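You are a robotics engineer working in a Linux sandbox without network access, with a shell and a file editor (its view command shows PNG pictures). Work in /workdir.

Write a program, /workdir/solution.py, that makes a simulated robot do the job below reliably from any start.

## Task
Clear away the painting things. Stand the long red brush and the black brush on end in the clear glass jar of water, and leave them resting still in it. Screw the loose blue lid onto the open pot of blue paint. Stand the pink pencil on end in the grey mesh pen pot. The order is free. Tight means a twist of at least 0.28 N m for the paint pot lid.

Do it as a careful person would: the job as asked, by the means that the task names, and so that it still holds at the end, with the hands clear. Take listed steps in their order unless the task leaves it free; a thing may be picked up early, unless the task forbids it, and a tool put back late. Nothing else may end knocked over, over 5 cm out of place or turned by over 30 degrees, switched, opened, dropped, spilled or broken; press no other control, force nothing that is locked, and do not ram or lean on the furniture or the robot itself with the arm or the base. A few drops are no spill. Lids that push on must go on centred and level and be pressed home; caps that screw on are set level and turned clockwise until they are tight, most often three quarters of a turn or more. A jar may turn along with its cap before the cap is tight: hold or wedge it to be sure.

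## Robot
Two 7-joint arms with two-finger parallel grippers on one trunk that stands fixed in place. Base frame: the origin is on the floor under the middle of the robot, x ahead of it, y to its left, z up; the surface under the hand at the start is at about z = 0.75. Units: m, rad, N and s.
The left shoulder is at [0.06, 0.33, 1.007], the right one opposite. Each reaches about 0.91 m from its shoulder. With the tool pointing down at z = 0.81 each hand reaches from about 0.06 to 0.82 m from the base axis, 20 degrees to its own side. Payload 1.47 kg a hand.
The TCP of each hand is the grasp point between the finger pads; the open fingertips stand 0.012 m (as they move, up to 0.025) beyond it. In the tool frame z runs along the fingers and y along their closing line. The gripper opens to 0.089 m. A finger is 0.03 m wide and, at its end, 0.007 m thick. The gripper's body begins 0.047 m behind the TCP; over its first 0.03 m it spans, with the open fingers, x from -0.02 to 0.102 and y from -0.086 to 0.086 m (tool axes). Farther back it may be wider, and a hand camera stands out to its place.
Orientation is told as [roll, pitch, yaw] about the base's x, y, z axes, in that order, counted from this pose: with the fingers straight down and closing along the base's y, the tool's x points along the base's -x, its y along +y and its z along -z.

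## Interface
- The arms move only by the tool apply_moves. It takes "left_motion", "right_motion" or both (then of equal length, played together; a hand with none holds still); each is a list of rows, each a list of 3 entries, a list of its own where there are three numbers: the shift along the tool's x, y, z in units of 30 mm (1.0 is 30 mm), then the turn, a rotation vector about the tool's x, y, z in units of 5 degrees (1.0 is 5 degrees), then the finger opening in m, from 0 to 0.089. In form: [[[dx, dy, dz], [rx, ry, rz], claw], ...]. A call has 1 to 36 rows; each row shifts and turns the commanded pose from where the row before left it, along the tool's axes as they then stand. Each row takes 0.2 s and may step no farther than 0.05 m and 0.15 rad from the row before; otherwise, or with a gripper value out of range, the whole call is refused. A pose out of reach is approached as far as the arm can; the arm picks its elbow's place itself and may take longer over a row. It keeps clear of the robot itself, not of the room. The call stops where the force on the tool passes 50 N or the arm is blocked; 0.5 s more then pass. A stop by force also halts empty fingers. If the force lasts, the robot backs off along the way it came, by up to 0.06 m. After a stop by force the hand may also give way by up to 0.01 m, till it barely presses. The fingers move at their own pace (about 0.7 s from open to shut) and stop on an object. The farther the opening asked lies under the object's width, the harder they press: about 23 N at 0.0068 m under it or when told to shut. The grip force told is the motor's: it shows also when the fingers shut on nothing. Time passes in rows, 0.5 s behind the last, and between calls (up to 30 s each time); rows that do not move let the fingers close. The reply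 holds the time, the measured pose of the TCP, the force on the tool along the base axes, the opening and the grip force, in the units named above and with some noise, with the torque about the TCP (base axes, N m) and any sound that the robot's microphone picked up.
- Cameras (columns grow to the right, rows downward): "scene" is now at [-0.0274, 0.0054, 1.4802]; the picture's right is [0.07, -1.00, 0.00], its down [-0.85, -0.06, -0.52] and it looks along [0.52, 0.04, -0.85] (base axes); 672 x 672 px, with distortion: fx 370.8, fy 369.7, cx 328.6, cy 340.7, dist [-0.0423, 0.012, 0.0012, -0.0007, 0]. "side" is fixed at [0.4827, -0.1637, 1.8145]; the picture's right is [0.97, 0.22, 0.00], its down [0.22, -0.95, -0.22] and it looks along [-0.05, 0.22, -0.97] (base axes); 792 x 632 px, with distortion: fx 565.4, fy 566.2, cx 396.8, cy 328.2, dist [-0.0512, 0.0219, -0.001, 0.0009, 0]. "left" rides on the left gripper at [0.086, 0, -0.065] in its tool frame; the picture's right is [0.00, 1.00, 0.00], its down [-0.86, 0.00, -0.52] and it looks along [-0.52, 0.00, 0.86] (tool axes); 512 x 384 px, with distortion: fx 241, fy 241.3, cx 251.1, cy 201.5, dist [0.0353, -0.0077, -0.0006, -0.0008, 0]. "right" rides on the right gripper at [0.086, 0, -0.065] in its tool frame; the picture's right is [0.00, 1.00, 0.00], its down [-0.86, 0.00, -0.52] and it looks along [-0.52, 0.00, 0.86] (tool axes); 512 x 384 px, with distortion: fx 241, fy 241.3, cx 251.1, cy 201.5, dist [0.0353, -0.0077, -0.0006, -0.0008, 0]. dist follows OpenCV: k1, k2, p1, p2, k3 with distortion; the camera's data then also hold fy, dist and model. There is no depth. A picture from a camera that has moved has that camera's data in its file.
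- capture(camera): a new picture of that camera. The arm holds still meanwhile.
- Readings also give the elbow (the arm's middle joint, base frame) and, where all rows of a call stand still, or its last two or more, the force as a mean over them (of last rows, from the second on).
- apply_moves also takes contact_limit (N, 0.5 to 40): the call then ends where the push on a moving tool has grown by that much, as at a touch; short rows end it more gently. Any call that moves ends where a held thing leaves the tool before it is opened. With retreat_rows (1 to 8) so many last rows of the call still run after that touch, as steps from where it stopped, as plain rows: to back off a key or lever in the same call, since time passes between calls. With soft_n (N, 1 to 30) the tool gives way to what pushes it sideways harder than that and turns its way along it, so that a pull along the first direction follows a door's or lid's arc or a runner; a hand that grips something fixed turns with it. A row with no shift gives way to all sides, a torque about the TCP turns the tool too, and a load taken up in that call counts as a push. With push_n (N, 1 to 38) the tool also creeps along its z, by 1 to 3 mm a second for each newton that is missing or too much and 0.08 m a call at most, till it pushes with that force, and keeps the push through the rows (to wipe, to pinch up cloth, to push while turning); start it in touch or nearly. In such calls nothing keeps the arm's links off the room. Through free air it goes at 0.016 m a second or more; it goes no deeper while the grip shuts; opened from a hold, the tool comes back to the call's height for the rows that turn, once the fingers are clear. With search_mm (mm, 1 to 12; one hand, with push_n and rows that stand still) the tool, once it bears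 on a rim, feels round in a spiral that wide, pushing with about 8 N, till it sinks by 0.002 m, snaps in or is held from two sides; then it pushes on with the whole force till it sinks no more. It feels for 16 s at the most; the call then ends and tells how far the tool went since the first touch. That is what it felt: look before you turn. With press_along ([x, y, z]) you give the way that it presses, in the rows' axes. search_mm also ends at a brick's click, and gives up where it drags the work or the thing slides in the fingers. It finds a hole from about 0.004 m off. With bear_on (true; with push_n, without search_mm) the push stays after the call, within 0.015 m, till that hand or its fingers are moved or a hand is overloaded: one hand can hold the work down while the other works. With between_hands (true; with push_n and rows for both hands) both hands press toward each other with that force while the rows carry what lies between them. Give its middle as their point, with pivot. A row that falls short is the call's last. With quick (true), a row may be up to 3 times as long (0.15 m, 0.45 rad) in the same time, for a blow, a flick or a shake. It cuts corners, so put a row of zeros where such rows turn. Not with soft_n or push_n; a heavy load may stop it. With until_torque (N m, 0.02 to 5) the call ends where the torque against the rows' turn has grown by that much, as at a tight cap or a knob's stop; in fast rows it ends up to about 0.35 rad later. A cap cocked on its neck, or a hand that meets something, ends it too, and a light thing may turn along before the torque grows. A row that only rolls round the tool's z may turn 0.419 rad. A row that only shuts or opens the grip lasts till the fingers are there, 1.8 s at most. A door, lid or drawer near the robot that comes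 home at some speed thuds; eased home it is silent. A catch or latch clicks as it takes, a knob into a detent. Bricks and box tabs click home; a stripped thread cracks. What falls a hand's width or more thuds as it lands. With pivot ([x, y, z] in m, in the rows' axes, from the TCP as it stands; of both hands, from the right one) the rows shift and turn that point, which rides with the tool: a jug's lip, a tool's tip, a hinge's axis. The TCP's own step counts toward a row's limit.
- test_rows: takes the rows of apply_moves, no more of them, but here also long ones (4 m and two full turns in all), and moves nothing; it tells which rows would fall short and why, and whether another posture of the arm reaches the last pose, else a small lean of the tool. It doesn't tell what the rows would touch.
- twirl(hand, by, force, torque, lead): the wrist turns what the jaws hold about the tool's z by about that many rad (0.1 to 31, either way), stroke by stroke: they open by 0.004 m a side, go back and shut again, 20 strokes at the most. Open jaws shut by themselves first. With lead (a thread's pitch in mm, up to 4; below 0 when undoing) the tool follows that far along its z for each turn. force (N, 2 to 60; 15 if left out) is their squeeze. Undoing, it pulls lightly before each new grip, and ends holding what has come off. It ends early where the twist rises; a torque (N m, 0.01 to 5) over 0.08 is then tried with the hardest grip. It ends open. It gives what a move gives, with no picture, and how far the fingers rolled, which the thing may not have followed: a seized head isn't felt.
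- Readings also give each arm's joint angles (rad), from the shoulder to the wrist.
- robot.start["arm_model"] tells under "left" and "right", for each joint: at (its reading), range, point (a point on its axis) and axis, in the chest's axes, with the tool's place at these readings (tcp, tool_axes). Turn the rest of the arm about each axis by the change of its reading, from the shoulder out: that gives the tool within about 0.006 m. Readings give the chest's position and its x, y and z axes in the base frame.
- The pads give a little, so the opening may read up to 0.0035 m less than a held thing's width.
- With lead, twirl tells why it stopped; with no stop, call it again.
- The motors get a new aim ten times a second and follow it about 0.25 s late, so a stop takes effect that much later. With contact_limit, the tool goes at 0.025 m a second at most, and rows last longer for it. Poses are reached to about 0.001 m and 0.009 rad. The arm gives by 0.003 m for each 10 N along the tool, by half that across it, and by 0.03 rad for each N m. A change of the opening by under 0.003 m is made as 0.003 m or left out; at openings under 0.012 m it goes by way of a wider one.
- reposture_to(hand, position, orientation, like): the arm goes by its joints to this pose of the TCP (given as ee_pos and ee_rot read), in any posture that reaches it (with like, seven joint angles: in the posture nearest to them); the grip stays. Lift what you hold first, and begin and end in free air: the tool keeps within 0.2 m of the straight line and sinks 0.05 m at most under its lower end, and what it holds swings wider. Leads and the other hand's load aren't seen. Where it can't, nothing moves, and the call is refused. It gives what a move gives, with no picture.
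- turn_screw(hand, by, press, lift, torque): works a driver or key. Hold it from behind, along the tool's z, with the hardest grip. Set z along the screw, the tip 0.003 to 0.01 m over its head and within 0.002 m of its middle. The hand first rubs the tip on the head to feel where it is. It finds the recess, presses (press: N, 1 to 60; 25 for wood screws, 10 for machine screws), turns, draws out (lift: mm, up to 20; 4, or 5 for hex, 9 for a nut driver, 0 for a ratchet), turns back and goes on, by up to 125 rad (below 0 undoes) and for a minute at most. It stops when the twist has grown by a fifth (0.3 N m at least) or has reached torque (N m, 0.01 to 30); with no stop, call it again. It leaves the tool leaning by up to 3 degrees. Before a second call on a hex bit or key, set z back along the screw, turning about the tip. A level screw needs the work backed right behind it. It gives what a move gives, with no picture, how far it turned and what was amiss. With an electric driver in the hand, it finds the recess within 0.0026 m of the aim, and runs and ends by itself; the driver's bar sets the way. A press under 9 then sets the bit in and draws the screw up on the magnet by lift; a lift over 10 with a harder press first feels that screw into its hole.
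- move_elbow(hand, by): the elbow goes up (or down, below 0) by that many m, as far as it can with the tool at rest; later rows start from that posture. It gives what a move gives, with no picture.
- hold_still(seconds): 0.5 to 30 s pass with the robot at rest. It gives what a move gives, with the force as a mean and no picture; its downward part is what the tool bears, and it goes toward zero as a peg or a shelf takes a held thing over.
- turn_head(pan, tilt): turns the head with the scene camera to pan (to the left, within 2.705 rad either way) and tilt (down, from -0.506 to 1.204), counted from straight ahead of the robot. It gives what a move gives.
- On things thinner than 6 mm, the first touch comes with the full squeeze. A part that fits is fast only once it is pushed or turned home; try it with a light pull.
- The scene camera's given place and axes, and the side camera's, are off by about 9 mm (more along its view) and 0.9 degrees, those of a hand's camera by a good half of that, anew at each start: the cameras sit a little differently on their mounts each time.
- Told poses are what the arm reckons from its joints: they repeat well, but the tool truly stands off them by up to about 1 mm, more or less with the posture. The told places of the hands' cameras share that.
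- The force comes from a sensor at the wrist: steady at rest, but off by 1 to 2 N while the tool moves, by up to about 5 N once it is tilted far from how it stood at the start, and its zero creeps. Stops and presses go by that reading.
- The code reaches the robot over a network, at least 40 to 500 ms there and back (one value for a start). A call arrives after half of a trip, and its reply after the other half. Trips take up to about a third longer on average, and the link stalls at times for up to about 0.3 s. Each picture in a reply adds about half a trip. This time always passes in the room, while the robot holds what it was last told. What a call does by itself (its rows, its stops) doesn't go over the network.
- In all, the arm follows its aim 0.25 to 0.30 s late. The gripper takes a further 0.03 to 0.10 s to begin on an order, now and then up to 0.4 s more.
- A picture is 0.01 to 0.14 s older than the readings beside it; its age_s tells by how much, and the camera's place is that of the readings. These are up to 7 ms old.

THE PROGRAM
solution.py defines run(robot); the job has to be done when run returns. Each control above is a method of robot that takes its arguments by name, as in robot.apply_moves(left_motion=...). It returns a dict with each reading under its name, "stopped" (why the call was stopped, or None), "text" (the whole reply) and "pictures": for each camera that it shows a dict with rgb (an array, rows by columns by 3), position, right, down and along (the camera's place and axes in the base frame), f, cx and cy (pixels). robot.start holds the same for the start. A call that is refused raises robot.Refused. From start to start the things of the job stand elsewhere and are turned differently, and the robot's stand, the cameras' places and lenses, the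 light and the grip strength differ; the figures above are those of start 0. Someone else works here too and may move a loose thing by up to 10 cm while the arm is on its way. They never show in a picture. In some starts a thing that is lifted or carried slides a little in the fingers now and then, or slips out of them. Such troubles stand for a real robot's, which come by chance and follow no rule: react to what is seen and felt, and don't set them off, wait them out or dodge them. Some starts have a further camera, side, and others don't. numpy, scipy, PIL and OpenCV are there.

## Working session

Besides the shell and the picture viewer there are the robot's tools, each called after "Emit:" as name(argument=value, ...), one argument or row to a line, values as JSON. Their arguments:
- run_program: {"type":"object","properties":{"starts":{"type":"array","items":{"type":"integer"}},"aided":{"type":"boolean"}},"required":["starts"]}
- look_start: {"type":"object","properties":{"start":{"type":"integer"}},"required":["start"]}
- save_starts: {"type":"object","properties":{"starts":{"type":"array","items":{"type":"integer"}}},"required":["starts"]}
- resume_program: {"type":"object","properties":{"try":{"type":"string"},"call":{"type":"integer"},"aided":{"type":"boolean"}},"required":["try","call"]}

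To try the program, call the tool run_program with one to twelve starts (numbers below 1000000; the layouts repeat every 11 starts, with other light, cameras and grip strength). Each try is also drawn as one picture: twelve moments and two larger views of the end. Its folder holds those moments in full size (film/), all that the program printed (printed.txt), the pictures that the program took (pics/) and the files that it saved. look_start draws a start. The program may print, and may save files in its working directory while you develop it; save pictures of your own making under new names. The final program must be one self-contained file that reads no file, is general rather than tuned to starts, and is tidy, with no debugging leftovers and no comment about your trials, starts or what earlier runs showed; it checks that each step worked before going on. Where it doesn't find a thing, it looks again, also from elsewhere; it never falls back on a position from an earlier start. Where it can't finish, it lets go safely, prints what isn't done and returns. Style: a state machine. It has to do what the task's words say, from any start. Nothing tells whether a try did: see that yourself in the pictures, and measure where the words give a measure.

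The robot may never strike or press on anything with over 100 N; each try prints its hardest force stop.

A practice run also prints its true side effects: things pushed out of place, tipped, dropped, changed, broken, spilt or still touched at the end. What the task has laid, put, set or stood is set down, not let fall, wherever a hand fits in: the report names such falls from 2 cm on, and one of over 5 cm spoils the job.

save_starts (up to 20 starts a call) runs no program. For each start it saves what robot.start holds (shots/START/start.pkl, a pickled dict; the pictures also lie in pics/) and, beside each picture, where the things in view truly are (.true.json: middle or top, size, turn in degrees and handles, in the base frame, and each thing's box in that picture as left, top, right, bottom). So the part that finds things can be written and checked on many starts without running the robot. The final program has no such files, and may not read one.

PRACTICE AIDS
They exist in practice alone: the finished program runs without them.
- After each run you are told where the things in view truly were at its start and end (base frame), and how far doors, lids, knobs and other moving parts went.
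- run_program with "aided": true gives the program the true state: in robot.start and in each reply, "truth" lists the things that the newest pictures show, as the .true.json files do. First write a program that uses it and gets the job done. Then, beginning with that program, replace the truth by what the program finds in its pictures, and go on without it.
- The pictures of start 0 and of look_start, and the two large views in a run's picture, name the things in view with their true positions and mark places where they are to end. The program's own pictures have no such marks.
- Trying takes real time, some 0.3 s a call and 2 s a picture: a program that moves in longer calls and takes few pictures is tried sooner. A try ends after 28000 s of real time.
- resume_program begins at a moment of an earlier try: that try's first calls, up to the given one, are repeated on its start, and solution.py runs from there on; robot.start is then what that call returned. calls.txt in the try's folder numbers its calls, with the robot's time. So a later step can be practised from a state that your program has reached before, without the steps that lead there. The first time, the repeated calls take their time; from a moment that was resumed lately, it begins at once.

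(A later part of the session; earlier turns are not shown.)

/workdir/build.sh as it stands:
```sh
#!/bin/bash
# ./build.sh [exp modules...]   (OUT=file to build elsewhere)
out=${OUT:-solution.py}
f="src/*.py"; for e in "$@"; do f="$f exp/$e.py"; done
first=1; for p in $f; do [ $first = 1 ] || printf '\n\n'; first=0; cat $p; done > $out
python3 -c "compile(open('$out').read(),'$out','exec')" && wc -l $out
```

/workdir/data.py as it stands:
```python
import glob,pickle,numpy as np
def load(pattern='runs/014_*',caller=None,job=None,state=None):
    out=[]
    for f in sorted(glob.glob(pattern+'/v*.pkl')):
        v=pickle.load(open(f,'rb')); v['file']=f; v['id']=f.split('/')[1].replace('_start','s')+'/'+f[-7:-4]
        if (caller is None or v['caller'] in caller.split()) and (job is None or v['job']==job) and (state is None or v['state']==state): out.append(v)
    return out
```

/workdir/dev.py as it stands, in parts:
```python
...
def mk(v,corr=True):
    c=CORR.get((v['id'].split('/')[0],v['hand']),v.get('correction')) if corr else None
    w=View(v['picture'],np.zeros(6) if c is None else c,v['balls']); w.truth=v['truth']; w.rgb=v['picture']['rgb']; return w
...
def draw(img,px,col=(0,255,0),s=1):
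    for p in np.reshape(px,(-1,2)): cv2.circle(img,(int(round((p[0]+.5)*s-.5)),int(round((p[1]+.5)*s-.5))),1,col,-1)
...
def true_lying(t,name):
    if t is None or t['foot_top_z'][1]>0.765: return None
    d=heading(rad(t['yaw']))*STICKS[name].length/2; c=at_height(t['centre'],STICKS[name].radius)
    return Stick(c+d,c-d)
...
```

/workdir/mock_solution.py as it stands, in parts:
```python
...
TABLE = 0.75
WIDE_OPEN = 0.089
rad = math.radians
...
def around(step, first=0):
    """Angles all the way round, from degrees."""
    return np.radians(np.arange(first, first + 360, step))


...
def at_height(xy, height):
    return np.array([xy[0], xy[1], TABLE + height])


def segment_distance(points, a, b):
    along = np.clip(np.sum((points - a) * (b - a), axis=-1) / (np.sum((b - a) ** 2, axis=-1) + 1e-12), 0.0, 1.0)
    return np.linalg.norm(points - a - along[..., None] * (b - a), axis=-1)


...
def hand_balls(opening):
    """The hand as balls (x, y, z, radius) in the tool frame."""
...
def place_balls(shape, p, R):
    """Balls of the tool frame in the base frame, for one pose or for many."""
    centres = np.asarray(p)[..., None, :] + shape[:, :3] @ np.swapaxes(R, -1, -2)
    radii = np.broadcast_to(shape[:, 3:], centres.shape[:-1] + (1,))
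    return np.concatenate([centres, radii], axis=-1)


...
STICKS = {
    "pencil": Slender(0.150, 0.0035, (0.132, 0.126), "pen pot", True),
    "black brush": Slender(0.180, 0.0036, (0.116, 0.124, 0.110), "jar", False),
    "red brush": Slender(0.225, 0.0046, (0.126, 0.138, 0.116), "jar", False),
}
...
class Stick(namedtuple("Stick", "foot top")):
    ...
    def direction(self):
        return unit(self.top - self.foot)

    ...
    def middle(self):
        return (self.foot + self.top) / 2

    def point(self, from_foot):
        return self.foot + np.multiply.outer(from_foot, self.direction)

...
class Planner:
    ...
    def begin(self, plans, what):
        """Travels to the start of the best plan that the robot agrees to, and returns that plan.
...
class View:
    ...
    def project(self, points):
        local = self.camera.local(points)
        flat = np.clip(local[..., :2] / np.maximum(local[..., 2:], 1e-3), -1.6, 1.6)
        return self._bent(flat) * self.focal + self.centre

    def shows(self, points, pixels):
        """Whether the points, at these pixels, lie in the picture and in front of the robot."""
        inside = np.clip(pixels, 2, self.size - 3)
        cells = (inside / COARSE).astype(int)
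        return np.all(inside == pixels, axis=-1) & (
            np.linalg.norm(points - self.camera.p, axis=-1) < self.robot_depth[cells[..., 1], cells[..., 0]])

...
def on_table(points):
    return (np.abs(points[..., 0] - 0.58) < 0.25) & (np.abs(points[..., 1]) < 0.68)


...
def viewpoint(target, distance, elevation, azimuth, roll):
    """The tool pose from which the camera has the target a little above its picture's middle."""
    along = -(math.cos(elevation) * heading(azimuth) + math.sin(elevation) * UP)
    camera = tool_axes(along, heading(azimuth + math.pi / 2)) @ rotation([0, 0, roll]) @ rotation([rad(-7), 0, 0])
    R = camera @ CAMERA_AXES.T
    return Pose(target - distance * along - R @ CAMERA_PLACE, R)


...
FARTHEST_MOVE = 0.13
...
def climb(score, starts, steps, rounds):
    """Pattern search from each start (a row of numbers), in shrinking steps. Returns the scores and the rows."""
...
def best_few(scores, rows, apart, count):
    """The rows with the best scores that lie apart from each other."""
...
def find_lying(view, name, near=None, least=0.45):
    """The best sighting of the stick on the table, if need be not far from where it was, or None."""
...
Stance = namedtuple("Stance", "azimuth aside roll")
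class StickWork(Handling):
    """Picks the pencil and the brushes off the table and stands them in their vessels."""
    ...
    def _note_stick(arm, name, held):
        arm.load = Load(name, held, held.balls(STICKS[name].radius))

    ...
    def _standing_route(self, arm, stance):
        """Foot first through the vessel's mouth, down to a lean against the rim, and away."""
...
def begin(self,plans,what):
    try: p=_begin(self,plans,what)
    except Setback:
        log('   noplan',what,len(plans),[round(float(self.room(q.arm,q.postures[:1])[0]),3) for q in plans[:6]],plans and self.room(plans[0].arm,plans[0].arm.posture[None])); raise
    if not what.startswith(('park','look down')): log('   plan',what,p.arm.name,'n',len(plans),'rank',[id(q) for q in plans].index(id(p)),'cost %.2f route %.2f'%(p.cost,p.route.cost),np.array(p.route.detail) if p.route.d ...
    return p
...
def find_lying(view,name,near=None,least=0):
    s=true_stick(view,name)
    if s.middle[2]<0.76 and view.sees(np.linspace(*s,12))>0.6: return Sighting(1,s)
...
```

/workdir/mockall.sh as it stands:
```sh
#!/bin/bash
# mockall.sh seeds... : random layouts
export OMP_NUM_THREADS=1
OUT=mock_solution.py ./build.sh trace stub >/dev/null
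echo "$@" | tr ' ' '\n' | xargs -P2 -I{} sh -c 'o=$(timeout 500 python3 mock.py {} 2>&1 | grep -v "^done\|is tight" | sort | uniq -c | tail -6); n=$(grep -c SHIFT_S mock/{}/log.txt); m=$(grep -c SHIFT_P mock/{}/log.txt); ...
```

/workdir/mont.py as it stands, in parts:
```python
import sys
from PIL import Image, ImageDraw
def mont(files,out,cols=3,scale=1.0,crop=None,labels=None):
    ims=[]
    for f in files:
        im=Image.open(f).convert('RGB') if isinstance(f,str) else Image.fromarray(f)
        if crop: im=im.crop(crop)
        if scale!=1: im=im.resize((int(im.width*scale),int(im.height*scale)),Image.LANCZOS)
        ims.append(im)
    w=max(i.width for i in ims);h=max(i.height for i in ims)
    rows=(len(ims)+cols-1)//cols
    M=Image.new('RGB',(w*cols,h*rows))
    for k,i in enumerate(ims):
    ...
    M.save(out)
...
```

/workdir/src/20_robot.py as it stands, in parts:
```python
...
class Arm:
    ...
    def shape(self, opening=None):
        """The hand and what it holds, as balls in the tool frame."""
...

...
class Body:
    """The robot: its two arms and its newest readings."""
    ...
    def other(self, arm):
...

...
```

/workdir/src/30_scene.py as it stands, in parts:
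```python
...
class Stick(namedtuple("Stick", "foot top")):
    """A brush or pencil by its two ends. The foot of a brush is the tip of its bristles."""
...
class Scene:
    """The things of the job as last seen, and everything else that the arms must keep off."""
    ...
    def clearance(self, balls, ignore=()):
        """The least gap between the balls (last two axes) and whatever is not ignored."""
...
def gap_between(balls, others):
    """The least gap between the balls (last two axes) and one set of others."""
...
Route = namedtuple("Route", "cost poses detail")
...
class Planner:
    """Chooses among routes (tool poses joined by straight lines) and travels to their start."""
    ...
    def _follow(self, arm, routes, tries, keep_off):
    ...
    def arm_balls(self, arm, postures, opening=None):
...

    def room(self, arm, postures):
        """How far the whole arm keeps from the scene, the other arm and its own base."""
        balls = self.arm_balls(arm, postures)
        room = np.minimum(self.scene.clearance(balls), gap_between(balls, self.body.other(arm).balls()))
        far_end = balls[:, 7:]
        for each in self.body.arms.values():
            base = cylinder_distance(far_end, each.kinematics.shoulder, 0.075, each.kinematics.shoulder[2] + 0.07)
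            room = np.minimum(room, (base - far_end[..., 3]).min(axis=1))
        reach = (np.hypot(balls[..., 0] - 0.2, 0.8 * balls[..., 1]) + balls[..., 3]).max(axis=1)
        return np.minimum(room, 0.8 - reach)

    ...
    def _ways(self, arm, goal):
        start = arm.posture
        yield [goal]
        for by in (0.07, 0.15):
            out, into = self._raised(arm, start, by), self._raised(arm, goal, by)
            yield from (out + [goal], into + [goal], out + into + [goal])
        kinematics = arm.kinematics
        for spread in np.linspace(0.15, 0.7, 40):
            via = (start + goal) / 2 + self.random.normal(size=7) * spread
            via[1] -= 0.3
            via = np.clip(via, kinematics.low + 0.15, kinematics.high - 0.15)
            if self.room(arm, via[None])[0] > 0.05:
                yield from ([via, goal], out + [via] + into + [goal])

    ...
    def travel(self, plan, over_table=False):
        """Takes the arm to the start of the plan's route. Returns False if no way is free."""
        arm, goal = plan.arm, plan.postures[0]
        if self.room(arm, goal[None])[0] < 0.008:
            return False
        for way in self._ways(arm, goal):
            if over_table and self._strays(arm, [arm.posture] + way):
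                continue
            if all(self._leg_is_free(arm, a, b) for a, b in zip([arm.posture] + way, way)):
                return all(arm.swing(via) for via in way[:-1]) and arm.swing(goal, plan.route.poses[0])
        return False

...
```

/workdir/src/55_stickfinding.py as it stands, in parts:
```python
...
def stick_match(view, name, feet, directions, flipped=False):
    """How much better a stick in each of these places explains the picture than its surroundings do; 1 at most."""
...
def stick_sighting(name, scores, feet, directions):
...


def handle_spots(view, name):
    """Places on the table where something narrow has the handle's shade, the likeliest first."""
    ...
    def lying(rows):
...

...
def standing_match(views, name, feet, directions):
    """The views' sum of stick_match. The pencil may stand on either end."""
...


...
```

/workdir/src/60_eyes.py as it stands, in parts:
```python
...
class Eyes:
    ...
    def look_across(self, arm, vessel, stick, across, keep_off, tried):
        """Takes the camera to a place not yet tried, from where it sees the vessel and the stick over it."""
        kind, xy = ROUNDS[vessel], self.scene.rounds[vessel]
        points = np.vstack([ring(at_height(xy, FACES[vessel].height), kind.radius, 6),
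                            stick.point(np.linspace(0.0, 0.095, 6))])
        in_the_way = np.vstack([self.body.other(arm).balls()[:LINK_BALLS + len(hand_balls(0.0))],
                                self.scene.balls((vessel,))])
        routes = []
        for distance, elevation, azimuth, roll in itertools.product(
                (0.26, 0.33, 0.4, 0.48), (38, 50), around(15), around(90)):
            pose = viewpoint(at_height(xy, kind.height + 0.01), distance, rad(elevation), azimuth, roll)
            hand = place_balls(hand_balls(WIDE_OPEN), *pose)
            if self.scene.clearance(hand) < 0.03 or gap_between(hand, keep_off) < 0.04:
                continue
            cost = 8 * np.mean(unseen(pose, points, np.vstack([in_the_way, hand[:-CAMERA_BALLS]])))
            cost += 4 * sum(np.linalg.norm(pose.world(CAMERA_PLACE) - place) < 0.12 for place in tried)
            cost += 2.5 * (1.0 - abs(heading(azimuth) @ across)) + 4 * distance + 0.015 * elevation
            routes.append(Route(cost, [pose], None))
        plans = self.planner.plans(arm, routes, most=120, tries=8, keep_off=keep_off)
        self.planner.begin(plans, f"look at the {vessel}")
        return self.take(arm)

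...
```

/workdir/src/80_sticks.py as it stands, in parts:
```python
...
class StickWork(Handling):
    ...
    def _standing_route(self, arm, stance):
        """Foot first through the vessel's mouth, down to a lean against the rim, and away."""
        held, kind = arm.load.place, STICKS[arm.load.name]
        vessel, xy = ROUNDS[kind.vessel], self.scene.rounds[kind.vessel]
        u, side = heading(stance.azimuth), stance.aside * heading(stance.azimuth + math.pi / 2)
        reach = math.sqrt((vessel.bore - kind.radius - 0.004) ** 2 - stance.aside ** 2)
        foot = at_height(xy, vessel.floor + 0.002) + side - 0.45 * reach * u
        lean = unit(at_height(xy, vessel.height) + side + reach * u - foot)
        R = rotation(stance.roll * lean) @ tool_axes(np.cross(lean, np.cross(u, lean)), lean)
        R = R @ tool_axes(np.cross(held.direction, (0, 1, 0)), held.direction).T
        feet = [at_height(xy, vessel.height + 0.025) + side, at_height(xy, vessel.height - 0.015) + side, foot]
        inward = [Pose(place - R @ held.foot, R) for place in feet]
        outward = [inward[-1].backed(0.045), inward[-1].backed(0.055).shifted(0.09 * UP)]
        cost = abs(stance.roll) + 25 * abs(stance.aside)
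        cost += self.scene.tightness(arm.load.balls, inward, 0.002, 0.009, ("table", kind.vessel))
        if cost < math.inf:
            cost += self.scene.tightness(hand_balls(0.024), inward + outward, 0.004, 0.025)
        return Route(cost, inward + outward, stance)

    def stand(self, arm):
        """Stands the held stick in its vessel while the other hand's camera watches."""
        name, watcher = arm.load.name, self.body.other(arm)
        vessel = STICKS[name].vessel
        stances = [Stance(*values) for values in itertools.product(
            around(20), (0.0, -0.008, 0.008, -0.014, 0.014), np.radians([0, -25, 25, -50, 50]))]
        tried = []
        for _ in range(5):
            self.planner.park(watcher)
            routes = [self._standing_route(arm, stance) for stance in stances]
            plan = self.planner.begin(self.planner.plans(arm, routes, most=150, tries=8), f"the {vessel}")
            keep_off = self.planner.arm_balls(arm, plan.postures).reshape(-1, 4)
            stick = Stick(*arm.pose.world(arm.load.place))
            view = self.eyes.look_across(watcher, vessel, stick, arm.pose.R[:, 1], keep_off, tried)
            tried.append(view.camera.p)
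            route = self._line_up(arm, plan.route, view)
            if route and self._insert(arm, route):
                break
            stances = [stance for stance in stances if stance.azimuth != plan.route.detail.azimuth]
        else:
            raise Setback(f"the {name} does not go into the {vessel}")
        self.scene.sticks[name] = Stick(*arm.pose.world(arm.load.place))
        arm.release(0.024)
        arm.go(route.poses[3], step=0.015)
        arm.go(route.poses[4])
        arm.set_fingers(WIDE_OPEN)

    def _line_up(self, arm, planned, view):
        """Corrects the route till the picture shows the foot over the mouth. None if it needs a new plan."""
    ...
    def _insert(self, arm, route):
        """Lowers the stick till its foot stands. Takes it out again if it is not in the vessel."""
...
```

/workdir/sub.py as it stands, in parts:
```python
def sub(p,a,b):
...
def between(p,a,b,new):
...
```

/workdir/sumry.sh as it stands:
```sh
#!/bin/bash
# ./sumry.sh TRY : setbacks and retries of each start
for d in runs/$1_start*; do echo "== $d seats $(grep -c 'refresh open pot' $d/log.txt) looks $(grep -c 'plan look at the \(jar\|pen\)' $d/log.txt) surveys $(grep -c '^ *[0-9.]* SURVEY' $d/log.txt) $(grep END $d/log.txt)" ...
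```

View /workdir/v/a.png

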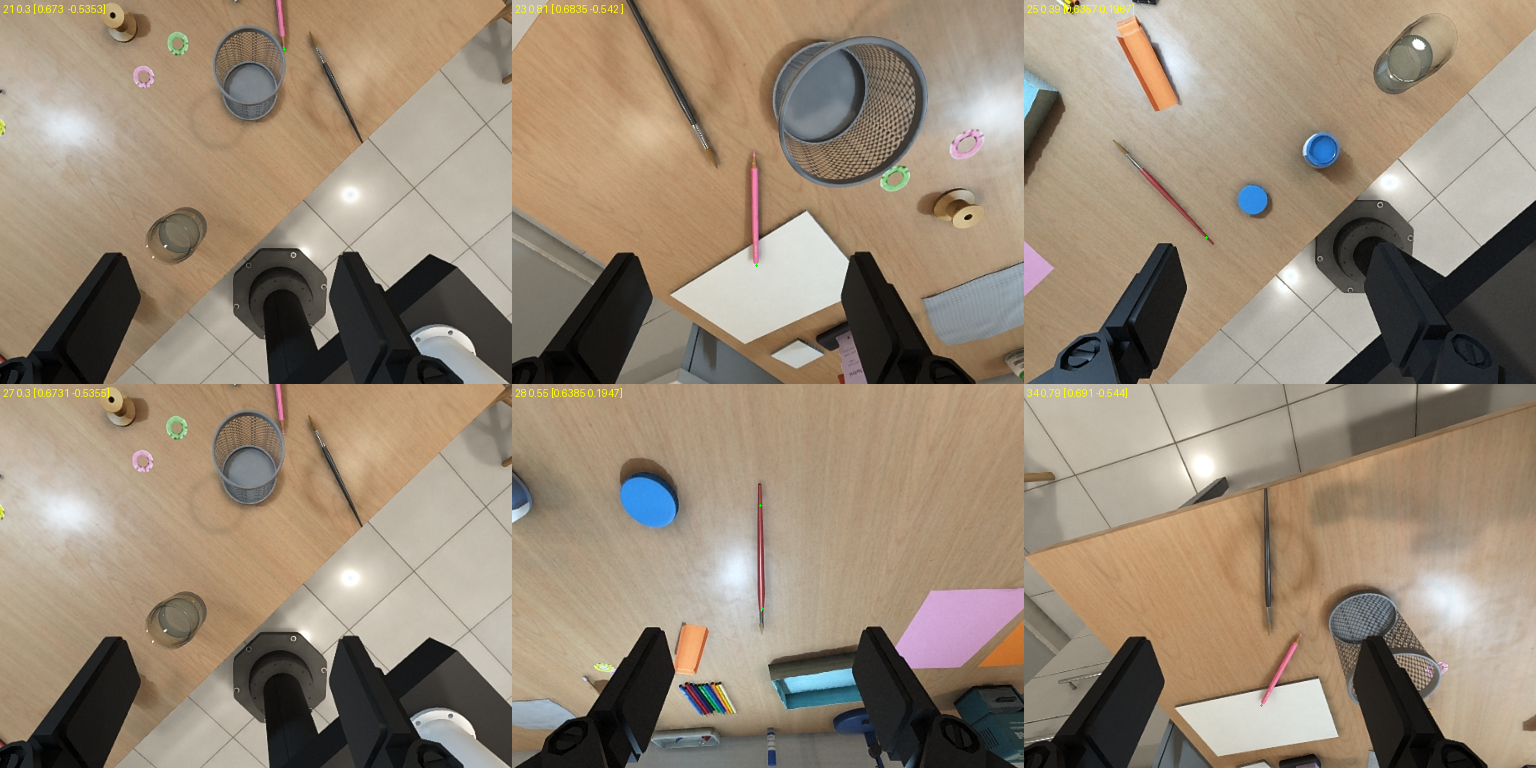

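```bash
cd /workdir && for s in 37 42; do echo == $s; grep -B8 -A1 'did not close' runs/020_start$s/log.txt | cut -c1-200; done; grep -n 'opening' runs/020_start42/calls.txt | head -3; head -c 600 runs/020_start42/calls.txt
```

```text
== 37
 134.1    scene jar [ 0.507 -0.05 ] pen pot [ 0.5  -0.21] open pot [0.68  0.029] lid [0.55  0.098] | pencil [ 0.498 -0.203]UP black brush [ 0.644 -0.308] red brush [0.594 0.183]
 134.1 CHOOSE pencil call 76 cpu 19
 134.1 TAKE_STICK black brush call 76 cpu 19
 134.1 SHIFT_STICK black brush call 76 cpu 19
 142.4    plan reach the black brush right n 20 rank 0 cost 2.89 route 2.51 [0.095  1.     0.2094 0.1047]
 142.4    view 22 right reach_for call 79
 142.4        refresh black brush True black brush [-0.2 -0.2  0. ]
 153.4        touch sank 11.9 calls 3 F [-0.7 -1.   2.7] at [-29.2  -4.2]
 155.1 !! Setback('the fingers did not close on the black brush')
 155.1 RECOVER black brush call 85 cpu 19
== 42
 198.1    view 33 right look_down call 129
 198.1    scene jar [0.631 0.051] pen pot [ 0.378 -0.125] open pot [0.483 0.07 ] lid [0.45  0.201] | pencil [ 0.385 -0.13 ]UP black brush [0.65  0.047]UP red brush [0.547 0.334]
 198.1 CHOOSE black brush call 129 cpu 27
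 198.1 TAKE_STICK red brush call 129 cpu 27
 207.6    plan reach the red brush left n 6 rank 0 cost 0.28 route 0.00 [0.126 0.    0.    0.   ]
 207.6    view 34 left reach_for call 133
 207.6        refresh red brush True red brush [-3.4 -0.5  0. ]
 218.2        touch sank 13.3 calls 3 F [-0.7  0.9  2.8] at [-0.   3.8]
 219.5 !! Setback('the fingers did not close on the red brush')
 219.5 RECOVER red brush call 139 cpu 28
1 2.4 s reposture_to
2 5.5 s reposture_to
3 5.7 s capture
4 8.4 s reposture_to
5 8.5 s test_rows
6 9.4 s apply_moves
7 9.5 s capture
8 11.7 s apply_moves
9 11.8 s capture
10 14.0 s apply_moves
11 14.1 s capture
12 16.3 s apply_moves
13 16.4 s capture
14 18.6 s apply_moves
15 18.7 s capture
16 21.1 s reposture_to
17 24.2 s reposture_to
18 24.3 s capture
19 26.6 s reposture_to
20 26.7 s test_rows
21 27.6 s apply_moves
22 27.7 s capture
23 30.1 s apply_moves
24 30.2 s capture
25 32.4 s apply_moves
26 32.5 s capture
27 34.8 s apply_moves
28 35.0 s capture
29 37.1 s apply_moves
30 37.2 s capture
31
```

```bash
cd /workdir && grep -A14 'did not close' runs/020_start42/log.txt | cut -c1-220;  grep -A14 'did not close' runs/020_start37/log.txt | cut -c1-220; cat > v/m5.py <<'E'
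import sys; sys.path.insert(0,'/workdir')
from dev import *
ims=[];lab=[]
for run,ns,name in (('020_start42',(34,35),'red brush'),('020_start37',(22,),'black brush')):
  V={int(v['id'][-3:]):v for v in load('runs/'+run)}
  for n in ns:
    w=mk(V[n]); im=w.rgb.copy()
    s=find_lying(w,name,None,0.1)
    print(n,V[n]['truth'].get(name), s)
    if s: draw(im,w.project(np.array(s.place)))
    ims.append(im); lab.append('%d %s %s'%(n,s and round(s.score,2),s and s.place.middle[:2]))
mont(ims,'v/a.png',3,1.0,labels=lab)
E
python3 v/m5.py
```

```text
 219.5 !! Setback('the fingers did not close on the red brush')
 219.5 RECOVER red brush call 139 cpu 28
 236.9 CALIBRATE red brush call 144 cpu 28
 236.9 SURVEY red brush call 144 cpu 28
 238.8    view 35 left look_down call 146
 241.4    view 36 left look_down call 148
 245.8    view 37 right look_down call 151
 248.2    view 38 right look_down call 153
 248.2    scene jar [0.632 0.051] pen pot [ 0.377 -0.125] open pot [0.483 0.07 ] lid [0.45  0.201] | pencil [ 0.385 -0.131]UP black brush [0.649 0.047]UP red brush [0.632 0.3  ]
 248.2 CHOOSE red brush call 153 cpu 34
 248.2 TAKE_STICK red brush call 153 cpu 34
 258.7    plan reach the red brush left n 6 rank 0 cost 0.54 route 0.12 [0.126 0.    0.    0.   ]
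 258.7    view 39 left reach_for call 157
 258.7        refresh red brush True red brush [-4.1 -0.6  0. ]
 269.3        touch sank 13.7 calls 3 F [ 0.2 -0.2  2.1] at [-10.   0.]
 155.1 !! Setback('the fingers did not close on the black brush')
 155.1 RECOVER black brush call 85 cpu 19
 171.9 CALIBRATE black brush call 90 cpu 19
 171.9 SURVEY black brush call 90 cpu 19
 177.5    view 23 left look_down call 93
 179.9    view 24 left look_down call 95
 186.3    view 25 right look_down call 98
 189.5    view 26 right look_down call 100
 189.5    scene jar [ 0.505 -0.051] pen pot [ 0.5   -0.211] open pot [0.68  0.029] lid [0.55  0.098] | pencil [ 0.498 -0.204]UP black brush [ 0.658 -0.324] red brush [0.594 0.183]
 189.5 CHOOSE black brush call 100 cpu 26
 189.5 TAKE_STICK black brush call 100 cpu 26
 201.7    plan reach the black brush right n 6 rank 0 cost 0.79 route 0.27 [0.116 0.    0.    0.   ]
 201.7    view 27 right reach_for call 103
 201.7        refresh black brush True black brush [ 0.7 -2.8  0. ]
 213.2        touch sank 11.7 calls 3 F [1.3 0.  2.2] at [  9.5 -23.8]
34 {'name': 'art brush', 'centre': [0.544, 0.334, 0.755], 'size': [0.225, 0.009, 0.01], 'yaw': 170.0, 'tilt': 0, 'foot_top_z': [0.75, 0.76]} Sighting(score=0.8539871489295825, place=Stick(foot=array([0.433 , 0.3539, 0.7539]), top=array([0.6546, 0.3152, 0.7539])))
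35 {'name': 'art brush', 'centre': [0.629, 0.3, 0.755], 'size': [0.225, 0.009, 0.01], 'yaw': 168.0, 'tilt': 18, 'foot_top_z': [0.749, 0.761]} Sighting(score=0.7446483984424248, place=Stick(foot=array([0.5223, 0.3255, 0.7539]), top=array([0.7415, 0.275 , 0.7539])))
22 {'name': 'paste brush', 'centre': [0.641, -0.309, 0.754], 'size': [0.18, 0.007, 0.008], 'yaw': 35.0, 'tilt': 0, 'foot_top_z': [0.75, 0.758]} Sighting(score=0.6306637369286798, place=Stick(foot=array([ 0.7179, -0.2567,  0.7531]), top=array([ 0.5699, -0.3591,  0.7531])))
```

View /workdir/v/a.png

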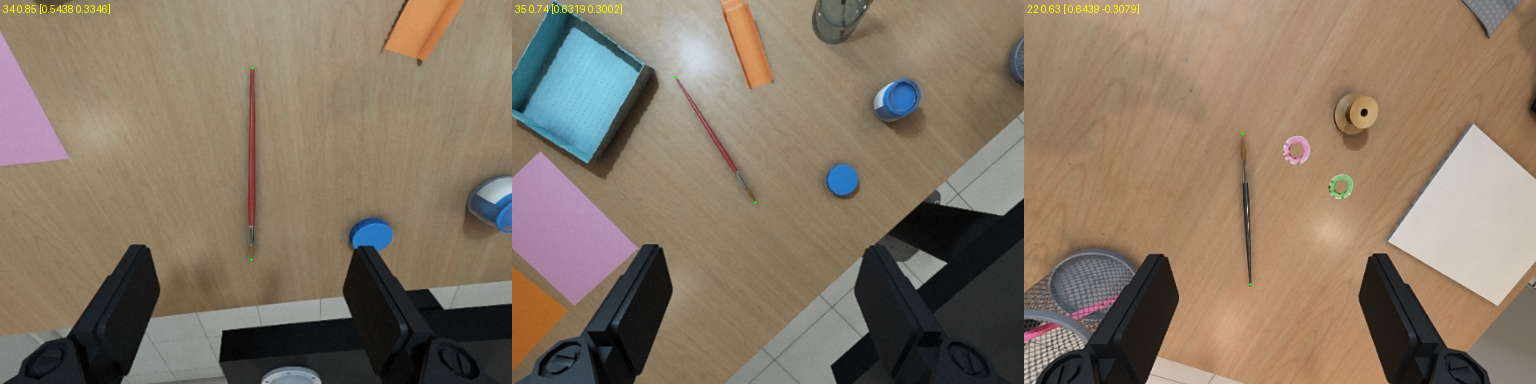

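```bash
cd /workdir && for s in 34 35 36 37 38 39 40 41 42 43 44; do echo "== $s: $(grep inject runs/020_start$s/printed.txt | grep -v STAND | tr '\n' ';')"; done; nproc; time ./mockall.sh 100 101 102 103 104 105 106 107 2>&1 | cut -c1-200
```

```text
== 34: inject pencil swing30;inject black brush over25;inject red brush shift;
== 35: inject pencil swing60;inject black brush over40;inject red brush swing95;
== 36: inject pencil swing85;inject black brush mouth;inject red brush over30;
== 37: inject pencil over0;inject black brush lean;inject red brush swing30;
== 38: inject pencil over25;inject black brush shift;inject red brush swing60;
== 39: inject pencil over40;inject black brush swing95;inject red brush swing85;
== 40: inject pencil mouth;inject black brush over30;inject red brush over0;
== 41: inject pencil lean;inject black brush swing30;inject red brush over25;
== 42: inject pencil shift;inject black brush swing60;inject red brush over40;
== 43: inject pencil swing95;inject black brush swing85;inject red brush mouth;
== 44: inject pencil over30;inject black brush over0;inject red brush lean;
2
101:  1 seed 101 cpu 11 over edge 0/165 min 0.08 y 0.37 z 0.37; shifts 0/0 
100:  1 seed 100 cpu 22 over edge 0/276 min 0.07 y 0.45 z 0.37; shifts 1/1 
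102:  1 seed 102 cpu 12 over edge 0/198 min 0.05 y 0.44 z 0.37; shifts 1/0 
104:  1 seed 104 cpu 10 over edge 0/172 min 0.13 y 0.30 z 0.37; shifts 0/0 
103:  1 seed 103 cpu 11 over edge 0/221 min 0.04 y 0.47 z 0.37; shifts 0/0 
105:  1 seed 105 cpu 11 over edge 0/185 min 0.12 y 0.40 z 0.29; shifts 0/0 
106:  1 seed 106 cpu 11 over edge 0/180 min 0.08 y 0.41 z 0.37; shifts 0/0 
107:  1 seed 107 cpu 11 over edge 0/181 min 0.08 y 0.42 z 0.27; shifts 0/0 
real	0m56.214s
user	1m40.336s
sys	0m0.575s
```

```bash
cd /workdir && ./sumry.sh 017; for s in 35 36 42 43; do echo == $s; grep -E 'injected|   scene' runs/020_start$s/log.txt | sed 's/jar.*|//' | cut -c1-150; done
```

```text
== runs/017_start34 seats 1 looks 3 surveys 5  550.3 END cpu 47
 274.7 !! Setback('the right arm was stopped: stopped in row 4 (right hand): the held thing left the tool; the commanded pose is now the measured one')
 328.1    sound 195 heard: thud
 330.7    noplan the jar 86 [0.021, 0.021, 0.021, 0.021, 0.021, 0.021] [0.09]
 330.7 !! Setback('the right arm was stopped: stopped (right hand): the held thing left the tool; the commanded pose is now the measured one')
 382.8 !! Setback('the right arm was stopped: stopped in row 4 (right hand): the held thing left the tool; the commanded pose is now the measured one')
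== runs/017_start35 seats 1 looks 3 surveys 2  316.3 END cpu 28
 256.7    refused reposture_to it found no way there; nothing moved
== runs/017_start36 seats 1 looks 3 surveys 2  369.4 END cpu 28
 300.4    refused reposture_to it found no way there; nothing moved
== runs/017_start37 seats 1 looks 3 surveys 2  397.3 END cpu 29
 331.2    refused reposture_to it found no way there; nothing moved
== runs/017_start38 seats 3 looks 3 surveys 2  359.4 END cpu 30
 298.9    refused reposture_to it found no way there; nothing moved
== runs/017_start39 seats 1 looks 4 surveys 3  397.7 END cpu 37
 190.6    noplan look at the pen pot 0 [] []
 190.6 !! Setback('found no way to look at the pen pot')
 291.4    refused reposture_to it found no way there; nothing moved
 340.3    refused reposture_to it found no way there; nothing moved
== runs/017_start40 seats 1 looks 3 surveys 2  321.5 END cpu 26
== runs/017_start41 seats 1 looks 3 surveys 2  389.1 END cpu 29
 316.5    refused reposture_to it found no way there; nothing moved
== runs/017_start42 seats 1 looks 3 surveys 2  329.3 END cpu 27
== runs/017_start43 seats 1 looks 3 surveys 3  373.8 END cpu 35
 267.5    refused reposture_to it found no way there; nothing moved
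 270.8    noplan the jar 20 [0.02, 0.02, 0.02, 0.02, 0.02, 0.02] [0.1267]
 270.8 !! Setback('the left arm was stopped: stopped (left hand): the held thing left the tool; the commanded pose is now the measured one')
 313.1    refused reposture_to it found no way there; nothing moved
== runs/017_start44 seats 1 looks 3 surveys 3  413.4 END cpu 34
 232.3 SHIFT_STICK black brush call 152 cpu 16
== 35
  50.4    scene  pencil [ 0.747 -0.197] black brush [ 0.632 -0.515] red brush [0.625 0.24 ]
  80.6 !! Setback('injected swing60')
  99.1    scene  pencil [ 0.603 -0.323]UP black brush [ 0.63  -0.514] red brush [0.626 0.239]
 132.9 !! Setback('injected over40')
 156.2    scene  pencil [ 0.603 -0.323]UP black brush [0.722 0.041] red brush [0.624 0.241]
 235.9 !! Setback('injected swing95')
 252.9    scene  pencil [ 0.603 -0.323]UP black brush [ 0.694 -0.082]UP red brush [ 0.696 -0.088]UP
== 36
  57.9    scene  pencil [ 0.689 -0.178] black brush [ 0.545 -0.38 ] red brush [0.563 0.298]
  87.7 !! Setback('injected swing85')
 109.0    scene  pencil [ 0.408 -0.263]UP black brush [ 0.546 -0.381] red brush [0.565 0.3  ]
 149.2 !! Setback('injected mouth')
 175.8    scene  pencil [ 0.407 -0.263]UP black brush [ 0.696 -0.006]UP red brush [0.563 0.299]
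 221.1 !! Setback('injected over30')
 248.3    scene  pencil [ 0.408 -0.263]UP black brush [ 0.695 -0.007]UP red brush [ 0.712 -0.047]UP
== 42
  53.8    scene  pencil [ 0.673 -0.076] black brush [ 0.528 -0.253] red brush [0.547 0.335]
 104.7    scene  pencil [ 0.532 -0.087] black brush [ 0.532 -0.247] red brush [0.547 0.334]
 178.7 !! Setback('injected swing60')
 198.1    scene  pencil [ 0.385 -0.13 ]UP black brush [0.65  0.047]UP red brush [0.547 0.334]
 248.2    scene  pencil [ 0.385 -0.131]UP black brush [0.649 0.047]UP red brush [0.632 0.3  ]
 286.3 !! Setback('injected over40')
 316.8    scene  pencil [ 0.385 -0.131]UP black brush [0.649 0.047]UP red brush [ 0.737 -0.086]
 386.4    scene  pencil [ 0.386 -0.131]UP black brush [0.65 0.05]UP red brush [0.658 0.04 ]UP
== 43
  51.5    scene  pencil [ 0.657 -0.125] black brush [ 0.648 -0.321] red brush [0.442 0.436]
  82.5 !! Setback('injected swing95')
 102.5    scene  pencil [ 0.512 -0.318]UP black brush [ 0.65 -0.32] red brush [0.442 0.435]
 131.2 !! Setback('injected swing85')
 149.5    scene  pencil [ 0.512 -0.317]UP black brush [0.567 0.129] red brush [0.441 0.435]
 248.9 !! Setback('injected mouth')
 269.7    scene  pencil [ 0.512 -0.317]UP black brush [0.507 0.   ]UP red brush [ 0.499 -0.01 ]UP
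```

```bash
cd /workdir
cp -r src src_020 && python3 - <<'E'
from sub import *
between('55_stickfinding.py','def find_lying(','def standing_match(','''def lying(name, rows):
    """The feet and directions of sticks on the table, from rows of their middles and headings."""
    directions = np.column_stack([np.cos(rows[:, 2]), np.sin(rows[:, 2]), np.zeros(len(rows))])
    middles = np.column_stack([rows[:, :2], np.full(len(rows), TABLE + 0.85 * STICKS[name].radius)])
    return middles - directions * STICKS[name].length / 2, directions


def find_lying(view, name, near=None, least=0.45):
    """The best sighting of the stick on the table, if need be not far from where it was, or None."""
    def match(rows, kind=name):
        return stick_match(view, kind, *lying(kind, rows)) * on_table(rows)

    spots = handle_spots(view, name)
    if near is not None:
        spots = spots[segment_distance(spots, *near) < FARTHEST_MOVE]
    if not len(spots):
        return None
    rows = np.array([(*spot[:2], angle) for spot in spots[:250] for angle in around(6)])
    _, lines = climb(match, best_few(match(rows), rows, (0.015, 0.015, 0.3), 8), (0.0015, 0.0015, 0.025), 4)
    lines = [np.array([(x + by * math.cos(angle), y + by * math.sin(angle), angle + turn)
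                       for by in np.arange(-0.09, 0.09, 0.002) for turn in (0, math.pi)]) for x, y, angle in lines]
    lines = [rows for rows in lines if max(STICKS, key=lambda kind: match(rows, kind).max()) == name]
    if not lines:
        return None
    rows = np.vstack(lines)
    scores, rows = climb(match, best_few(match(rows), rows, (0.004, 0.004, 0.1), 6), (0.001, 0.001, 0.012), 6)
    seen = stick_sighting(name, scores, *lying(name, rows))
    return seen if seen.score > least else None


''')
E
cat sub.py; grep -n 'def standing_match' src/55*; cat > v/t_rival.py <<'E'
import sys; sys.path.insert(0,'/workdir')
from dev import *
# for each truly lying, fully visible stick: best score of each kind along its line
out={n:[] for n in STICKS}
for pat in sys.argv[1:]:
  for v in load(pat,caller='look_down reach_for'):
    if v['state']=='calibrate': continue
    w=None
    for name in STICKS:
        s=true_lying(v['truth'].get(name),name)
        if s is None: continue
        w=w or mk(v)
        pts=s.point(np.linspace(0,STICKS[name].length,10))
        if w.shows(pts,w.project(pts)).mean()<0.6: continue
        m=lambda rows,kind=name: stick_match(w,kind,*lying(kind,rows))
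        a=math.atan2(*s.direction[1::-1])
        _,l=climb(m,np.array([[*s.middle[:2],a]]),(0.0015,0.0015,0.025),5); x,y,a=l[0]
        rows=np.array([(x+by*math.cos(a),y+by*math.sin(a),a+t) for by in np.arange(-.09,.09,.002) for t in (0,math.pi)])
        out[name].append((v['id'],*[m(rows,k).max() for k in STICKS]))
for i,name in enumerate(STICKS):
    o=np.array([r[1:] for r in out[name]]); own=o[:,i]; riv=np.delete(o,i,1).max(1)
    print(name,len(o),'median',np.median(o,0),'max',o.max(0),'margin pct',np.percentile(own-riv,[0,1,5,50]))
    for k in np.argsort(own-riv)[:5]: print('   ',out[name][k][0],o[k])
E
time python3 v/t_rival.py 'runs/017_*' 'runs/020_*' 'runs/016_*'
```

```text
def sub(p,a,b):
    p='/workdir/src/'+p; s=open(p).read(); assert s.count(a)==1,(p,s.count(a),a); open(p,'w').write(s.replace(a,b))
def between(p,a,b,new):
    p='/workdir/src/'+p; s=open(p).read(); i=s.index(a); j=s.index(b,i) if b else len(s); open(p,'w').write(s[:i]+new+s[j:])
105:def standing_match(views, name, feet, directions):
pencil 94 median [ 0.866  -0.0194  0.1537] max [0.9008 0.0374 0.3052] margin pct [0.3613 0.3614 0.4342 0.713 ]
    020s39/048 [0.5205 0.0011 0.1592]
    020s39/043 [0.5206 0.0029 0.1592]
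    020s39/037 [0.5352 0.     0.1503]
    020s39/032 [0.5591 0.0009 0.168 ]
    020s42/021 [0.5433 0.     0.1285]
black brush 133 median [-0.2556  0.6468 -0.0772] max [0.0063 0.8035 0.1154] margin pct [0.2849 0.2944 0.4285 0.7301]
    020s41/018 [0.     0.3667 0.0818]
    020s41/012 [0.     0.3642 0.075 ]
    016s28/014 [0.     0.3206 0.0152]
    020s41/022 [0.     0.4354 0.1154]
    016s30/012 [-0.0266  0.4593  0.0544]
red brush 125 median [0.299  0.1285 0.7881] max [0.5285 0.2096 0.8997] margin pct [0.1388 0.1624 0.3014 0.4834]
    020s34/030 [0.0047 0.0634 0.2022]
    020s41/013 [0.0485 0.0909 0.2423]
    020s36/013 [0.1008 0.0942 0.298 ]
    020s42/036 [0.3182 0.0113 0.5304]
    020s39/028 [0.5285 0.1247 0.7933]
real	0m14.685s
user	0m10.960s
sys	0m2.248s
```

```bash
cd /workdir && python3 - <<'E'
from sub import *
sub('30_scene.py','''    def room(self, arm, postures):
        """How far the whole arm keeps from the scene, the other arm and its own base."""''','''    def room(self, arm, postures, bounds=0.8):
        """How far the whole arm keeps from the scene, the other arm, its own base and the bounds of the workplace."""''')
sub('30_scene.py','return np.minimum(room, 0.8 - reach)','return np.minimum(room, bounds - reach)')
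sub('30_scene.py','if self.room(arm, goal[None])[0] < 0.008:','if self.room(arm, goal[None], bounds=0.88)[0] < 0.008:')
sub('30_scene.py','for by in (0.07, 0.15):','for by in (0.05, 0.1, 0.15):')
E
cat > v/t_look.py <<'E'
import sys; sys.path.insert(0,'/workdir')
import os,pickle
os.chdir('/workdir')
from dev import *
# how many viewing plans are there for a far pen pot?
start=pickle.load(open('shots/6/start.pkl','rb'))
class R:
    start=start
b=Body(R()); sc=Scene(); pl=Planner(b,sc)
class C:
    def distance(s,p): return np.ones(p.shape[:-1])
sc.clutter=C()
sw=StickWork(b,sc,pl,None); arm=b.arms['right']; w=b.arms['left']
for xy in ((.607,-.412),(.65,-.5),(.5,-.55),(.38,-.5),(.7,-.4)):
    sc.rounds={'jar':np.array([.534,-.192]),'pen pot':np.array(xy)}
    sw._note_stick(arm,'pencil',Stick(np.array([-.132,0,.02]),np.array([.018,0,.02])))
    stances=[Stance(a,0,0) for a in around(20)]
    plans=pl.plans(arm,[sw._standing_route(arm,s) for s in stances],most=150,tries=8)
    for p in plans[:5]:
        keep=pl.arm_balls(arm,p.postures).reshape(-1,4)
        out=[]
        for dist,el,rolls in (((0.26,0.33,0.4,0.48),(38,50),90),((0.26,0.33,0.4,0.48),(38,50),45),((0.26,0.33,0.4,0.48),(28,),90),((0.56,),(38,50),90),((0.56,),(28,),90)):
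            routes=[]
            for d,e,a,r in itertools.product(dist,el,around(15),around(rolls)):
                pose=viewpoint(at_height(xy,.108),d,rad(e),a,r); hand=place_balls(hand_balls(WIDE_OPEN),*pose)
                if sc.clearance(hand)<.03 or gap_between(hand,keep)<.04: continue
                routes.append(Route(0,[pose],None))
            out.append(len(pl._follow(w,routes,8,keep)))
        print(xy,'az %.0f cost %.2f'%(np.degrees(p.route.detail.azimuth),p.cost),out,flush=True)
E
time python3 v/t_look.py
```

```text
(0.607, -0.412) az 300 cost 1.25 [7, 17, 13, 16, 14]
(0.607, -0.412) az 280 cost 1.29 [0, 1, 10, 9, 14]
(0.607, -0.412) az 80 cost 1.34 [93, 189, 67, 26, 13]
(0.607, -0.412) az 0 cost 1.37 [68, 145, 55, 25, 15]
(0.607, -0.412) az 40 cost 1.37 [80, 167, 63, 23, 14]
(0.65, -0.5) az 40 cost 1.23 [61, 123, 46, 23, 14]
(0.65, -0.5) az 340 cost 1.34 [27, 56, 23, 18, 12]
(0.65, -0.5) az 0 cost 1.36 [51, 103, 38, 23, 12]
(0.65, -0.5) az 280 cost 1.37 [0, 0, 5, 8, 11]
(0.65, -0.5) az 60 cost 1.38 [56, 112, 44, 20, 12]
(0.5, -0.55) az 40 cost 1.11 [67, 133, 51, 19, 14]
(0.5, -0.55) az 60 cost 1.18 [66, 137, 50, 20, 15]
(0.5, -0.55) az 260 cost 1.19 [1, 1, 6, 5, 12]
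(0.5, -0.55) az 280 cost 1.20 [2, 3, 8, 9, 13]
(0.5, -0.55) az 20 cost 1.30 [61, 123, 47, 18, 15]
(0.38, -0.5) az 240 cost 1.16 [4, 4, 11, 11, 12]
(0.38, -0.5) az 220 cost 1.25 [8, 14, 27, 12, 13]
(0.38, -0.5) az 260 cost 1.27 [3, 3, 9, 13, 13]
(0.38, -0.5) az 80 cost 1.30 [86, 180, 60, 22, 13]
(0.38, -0.5) az 200 cost 1.39 [8, 18, 28, 8, 13]
(0.7, -0.4) az 40 cost 1.36 [83, 162, 59, 30, 15]
(0.7, -0.4) az 60 cost 1.37 [76, 159, 55, 25, 14]
(0.7, -0.4) az 0 cost 1.38 [56, 111, 44, 25, 16]
(0.7, -0.4) az 340 cost 1.44 [31, 65, 28, 18, 12]
(0.7, -0.4) az 300 cost 1.47 [5, 9, 11, 13, 12]
real	1m47.671s
user	1m46.713s
sys	0m0.508s
```

```bash
cd /workdir && python3 - <<'E'
from sub import *
sub('60_eyes.py','''        """Takes the camera to a place not yet tried, from where it sees the vessel and the stick over it."""''',
'''        """A view of the vessel and the stick over it, from a place not yet tried. None if no place is in reach."""''')
sub('60_eyes.py','(0.26, 0.33, 0.4, 0.48), (38, 50)','(0.26, 0.33, 0.4, 0.48, 0.55), (38, 50)')
sub('60_eyes.py','''        self.planner.begin(plans, f"look at the {vessel}")
''','''        if not plans:
            return None
        self.planner.begin(plans, f"look at the {vessel}")
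''')
sub('80_sticks.py','''            tried.append(view.camera.p)
            route = self._line_up(arm, plan.route, view)
            if route and self._insert(arm, route):
                break
''','''            if view:
                tried.append(view.camera.p)
                route = self._line_up(arm, plan.route, view)
                if route and self._insert(arm, route):
                    break
''')
sub('80_sticks.py','''        cost = abs(stance.roll) + 25 * abs(stance.aside)
''','''        blocks_watcher = max(0.0, (foot - self.body.other(arm).kinematics.shoulder) @ u - 0.6)
        cost = abs(stance.roll) + 25 * abs(stance.aside) + 3 * blocks_watcher
''')
E
awk 'length>120' src/*.py; cat exp/stub.py | head -60; time ./mockall.sh 100 101 102 103 104 105 106 107 108 109 110 111 112 113 114 115 2>&1 | cut -c1-200
```

```text
# ---- dev: perception by truth, for mock.py
class View:
    def __init__(s,picture,correction,robot_balls):
        s.robot_balls=robot_balls; s.camera=Pose(np.array(picture['position']),np.column_stack([picture['right'],picture['down'],picture['along']]))
    def sees(s,points):
        points=np.reshape(points,(-1,3)); local=s.camera.local(points)
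        out=np.any(np.abs(local[:,:2])>local[:,2:]*(1.02,0.76),axis=1)|(ball_depth(s.camera.p,unit(points-s.camera.p),s.robot_balls)<np.linalg.norm(local,axis=1))
        return 1-out.mean()
def true_round(view,name):
    T=view.truth; on=np.hypot(*(np.array(T['lid']['centre'])-T['pot']['centre'])[:2])<0.005 and T['lid']['centre'][2]<0.8035
    t=T.get({'open pot':'pot','closed pot':'pot'}.get(name,name))
    if (name=='lid' and t['centre'][2]>0.77) or (name=='open pot' and on) or (name=='closed pot' and not on): return None
    if view.sees(ring(at_height(t['centre'],FACES[name].height),FACES[name].radius,12))<0.55: return None
    return Sighting(1,np.array(t['centre'][:2]))
def true_stick(view,name): return Stick(*view.truth[name]['ends'])
def find_round(view,name,near=None,least=0): return true_round(view,name)
def find_lying(view,name,near=None,least=0):
    s=true_stick(view,name)
    if s.middle[2]<0.76 and view.sees(np.linspace(*s,12))>0.6: return Sighting(1,s)
def find_standing(views,name,xy,least=0):
    s=true_stick(views[0],name); s=s if s.stands else s.reversed()
    if s.stands and s.middle[2]<0.87 and sum(v.sees(np.linspace(*s,12)) for v in views)>0.6: return Sighting(1,s)
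def standing_match(*a): return 1
def stick_match(*a): return [0]
def find_held(view,name,pose,guess,flipped):
    s=true_stick(view,name)
    if view.sees(np.linspace(*s,12))>0.35: return Sighting(1,Stick(*(pose.local(s.reversed() if flipped else s)*(1,0,1))))
def fit_lid(view,guess,face): return Disc(np.array(view.truth['lid']['centre'])+UP*0.006,0)
def fit_mount(views,xy): return np.zeros(6)
class Clutter:
    def __init__(s,views,scene): pass
    def distance(s,p):
        p=p[...,:2]-DEV['lid0']
        return np.maximum(0,np.minimum(np.minimum(0.30-p[...,0],0.33-p[...,1]),p[...,1]+0.72))
def td(self,depth,force=1.5): return np.array([.01,0,0]) if self.feel(self.aim.shifted(-depth*UP)) else None
Arm.touch_down=td
def is_hollow(view,centre):
    import os
    if os.environ.get('FLIP') and 'flipped' not in DEV: DEV['flipped']=1; return True
    return False
101:  1 seed 101 cpu 14 over edge 0/159 min 0.08 y 0.37 z 0.32; shifts 0/0 
100:  1 seed 100 cpu 27 over edge 0/274 min 0.07 y 0.45 z 0.38; shifts 1/1 
102:  1 seed 102 cpu 15 over edge 0/196 min 0.07 y 0.44 z 0.37; shifts 1/0 
103:  1 seed 103 cpu 13 over edge 0/179 min 0.04 y 0.47 z 0.32; shifts 0/0 
104:  1 seed 104 cpu 12 over edge 0/177 min 0.13 y 0.30 z 0.37; shifts 0/0 
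105:  1 seed 105 cpu 13 over edge 0/160 min 0.10 y 0.40 z 0.27; shifts 0/0 
106:  1 seed 106 cpu 13 over edge 0/142 min 0.07 y 0.41 z 0.32; shifts 0/0 
107:  1 seed 107 cpu 13 over edge 0/180 min 0.08 y 0.42 z 0.30; shifts 0/0 
108:  1 seed 108 cpu 13 over edge 0/169 min 0.04 y 0.31 z 0.27; shifts 0/0 
110:  1 seed 110 cpu 12 over edge 0/181 min 0.13 y 0.27 z 0.30; shifts 0/0 
109:  1 seed 109 cpu 13 over edge 0/173 min 0.06 y 0.45 z 0.35; shifts 0/0 
111:  1 seed 111 cpu 12 over edge 0/169 min 0.09 y 0.50 z 0.33; shifts 0/0 
112:  1 seed 112 cpu 14 over edge 0/187 min 0.07 y 0.40 z 0.32; shifts 1/0 
114:  1 seed 114 cpu 11 over edge 0/175 min 0.03 y 0.43 z 0.37; shifts 0/0 
113:  1 TAKE_STICK: found no way to park the left arm; 1 seed 113 cpu 20 over edge 0/179 min 0.06 y 0.43 z 0.37; shifts 0/0  148.2    noplan park the left arm 8 [0.126, 0.115, 0.096, 0.122, 0.123, 0.0
115:  1 seed 115 cpu 11 over edge 0/182 min 0.08 y 0.34 z 0.32; shifts 0/0 
real	1m58.775s
user	3m48.496s
sys	0m1.681s
```

```bash
cd /workdir && grep -B12 -A6 noplan mock/113/log.txt | cut -c1-200; tail -1 mock/113/log.txt
```

```text
 128.1    plan the pen pot right n 121 rank 0 cost 1.12 route 0.70 [4.1888 0.     0.    ]
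 132.8    plan look at the pen pot left n 1 rank 0 cost 3.11 route 1.70 [ 0.3031 -0.2905  0.9189]
 132.8    view 25 left look_across call 116
 132.8        refresh pen pot True pen pot [0. 0.]
 140.2    view 26 left _insert call 121
 145.2 CHECK_STICK pencil call 125 cpu 8
 146.7    view 27 left check call 127
 146.7    view 28 right check call 128
 148.2    view 29 left check call 130
 148.2    view 30 right check call 131
 148.2 CHOOSE pencil call 131 cpu 8
 148.2 TAKE_STICK black brush call 131 cpu 8
 148.2    noplan park the left arm 8 [0.126, 0.115, 0.096, 0.122, 0.123, 0.09] [0.026]
 148.2 !! Setback('found no way to park the left arm')
 148.2 RECOVER black brush call 131 cpu 16
 154.7 CALIBRATE black brush call 136 cpu 16
 154.7 SURVEY black brush call 136 cpu 16
 160.4    view 31 left look_down call 139
 162.0    view 32 left look_down call 141
 260.8 {'lid': [[0.45, 0.1]], 'pot': [[0.38, 0.05]], 'pen pot': [[0.42, -0.41]], 'red brush': [[0.67, 0.32], [0.45, 0.38]], 'black brush': [[0.5, -0.37], [0.44, -0.2]], 'pencil': [[0.64, -0.04], [0.53, -0.14]], 'jar': [[0.6, 0.1]]}
```

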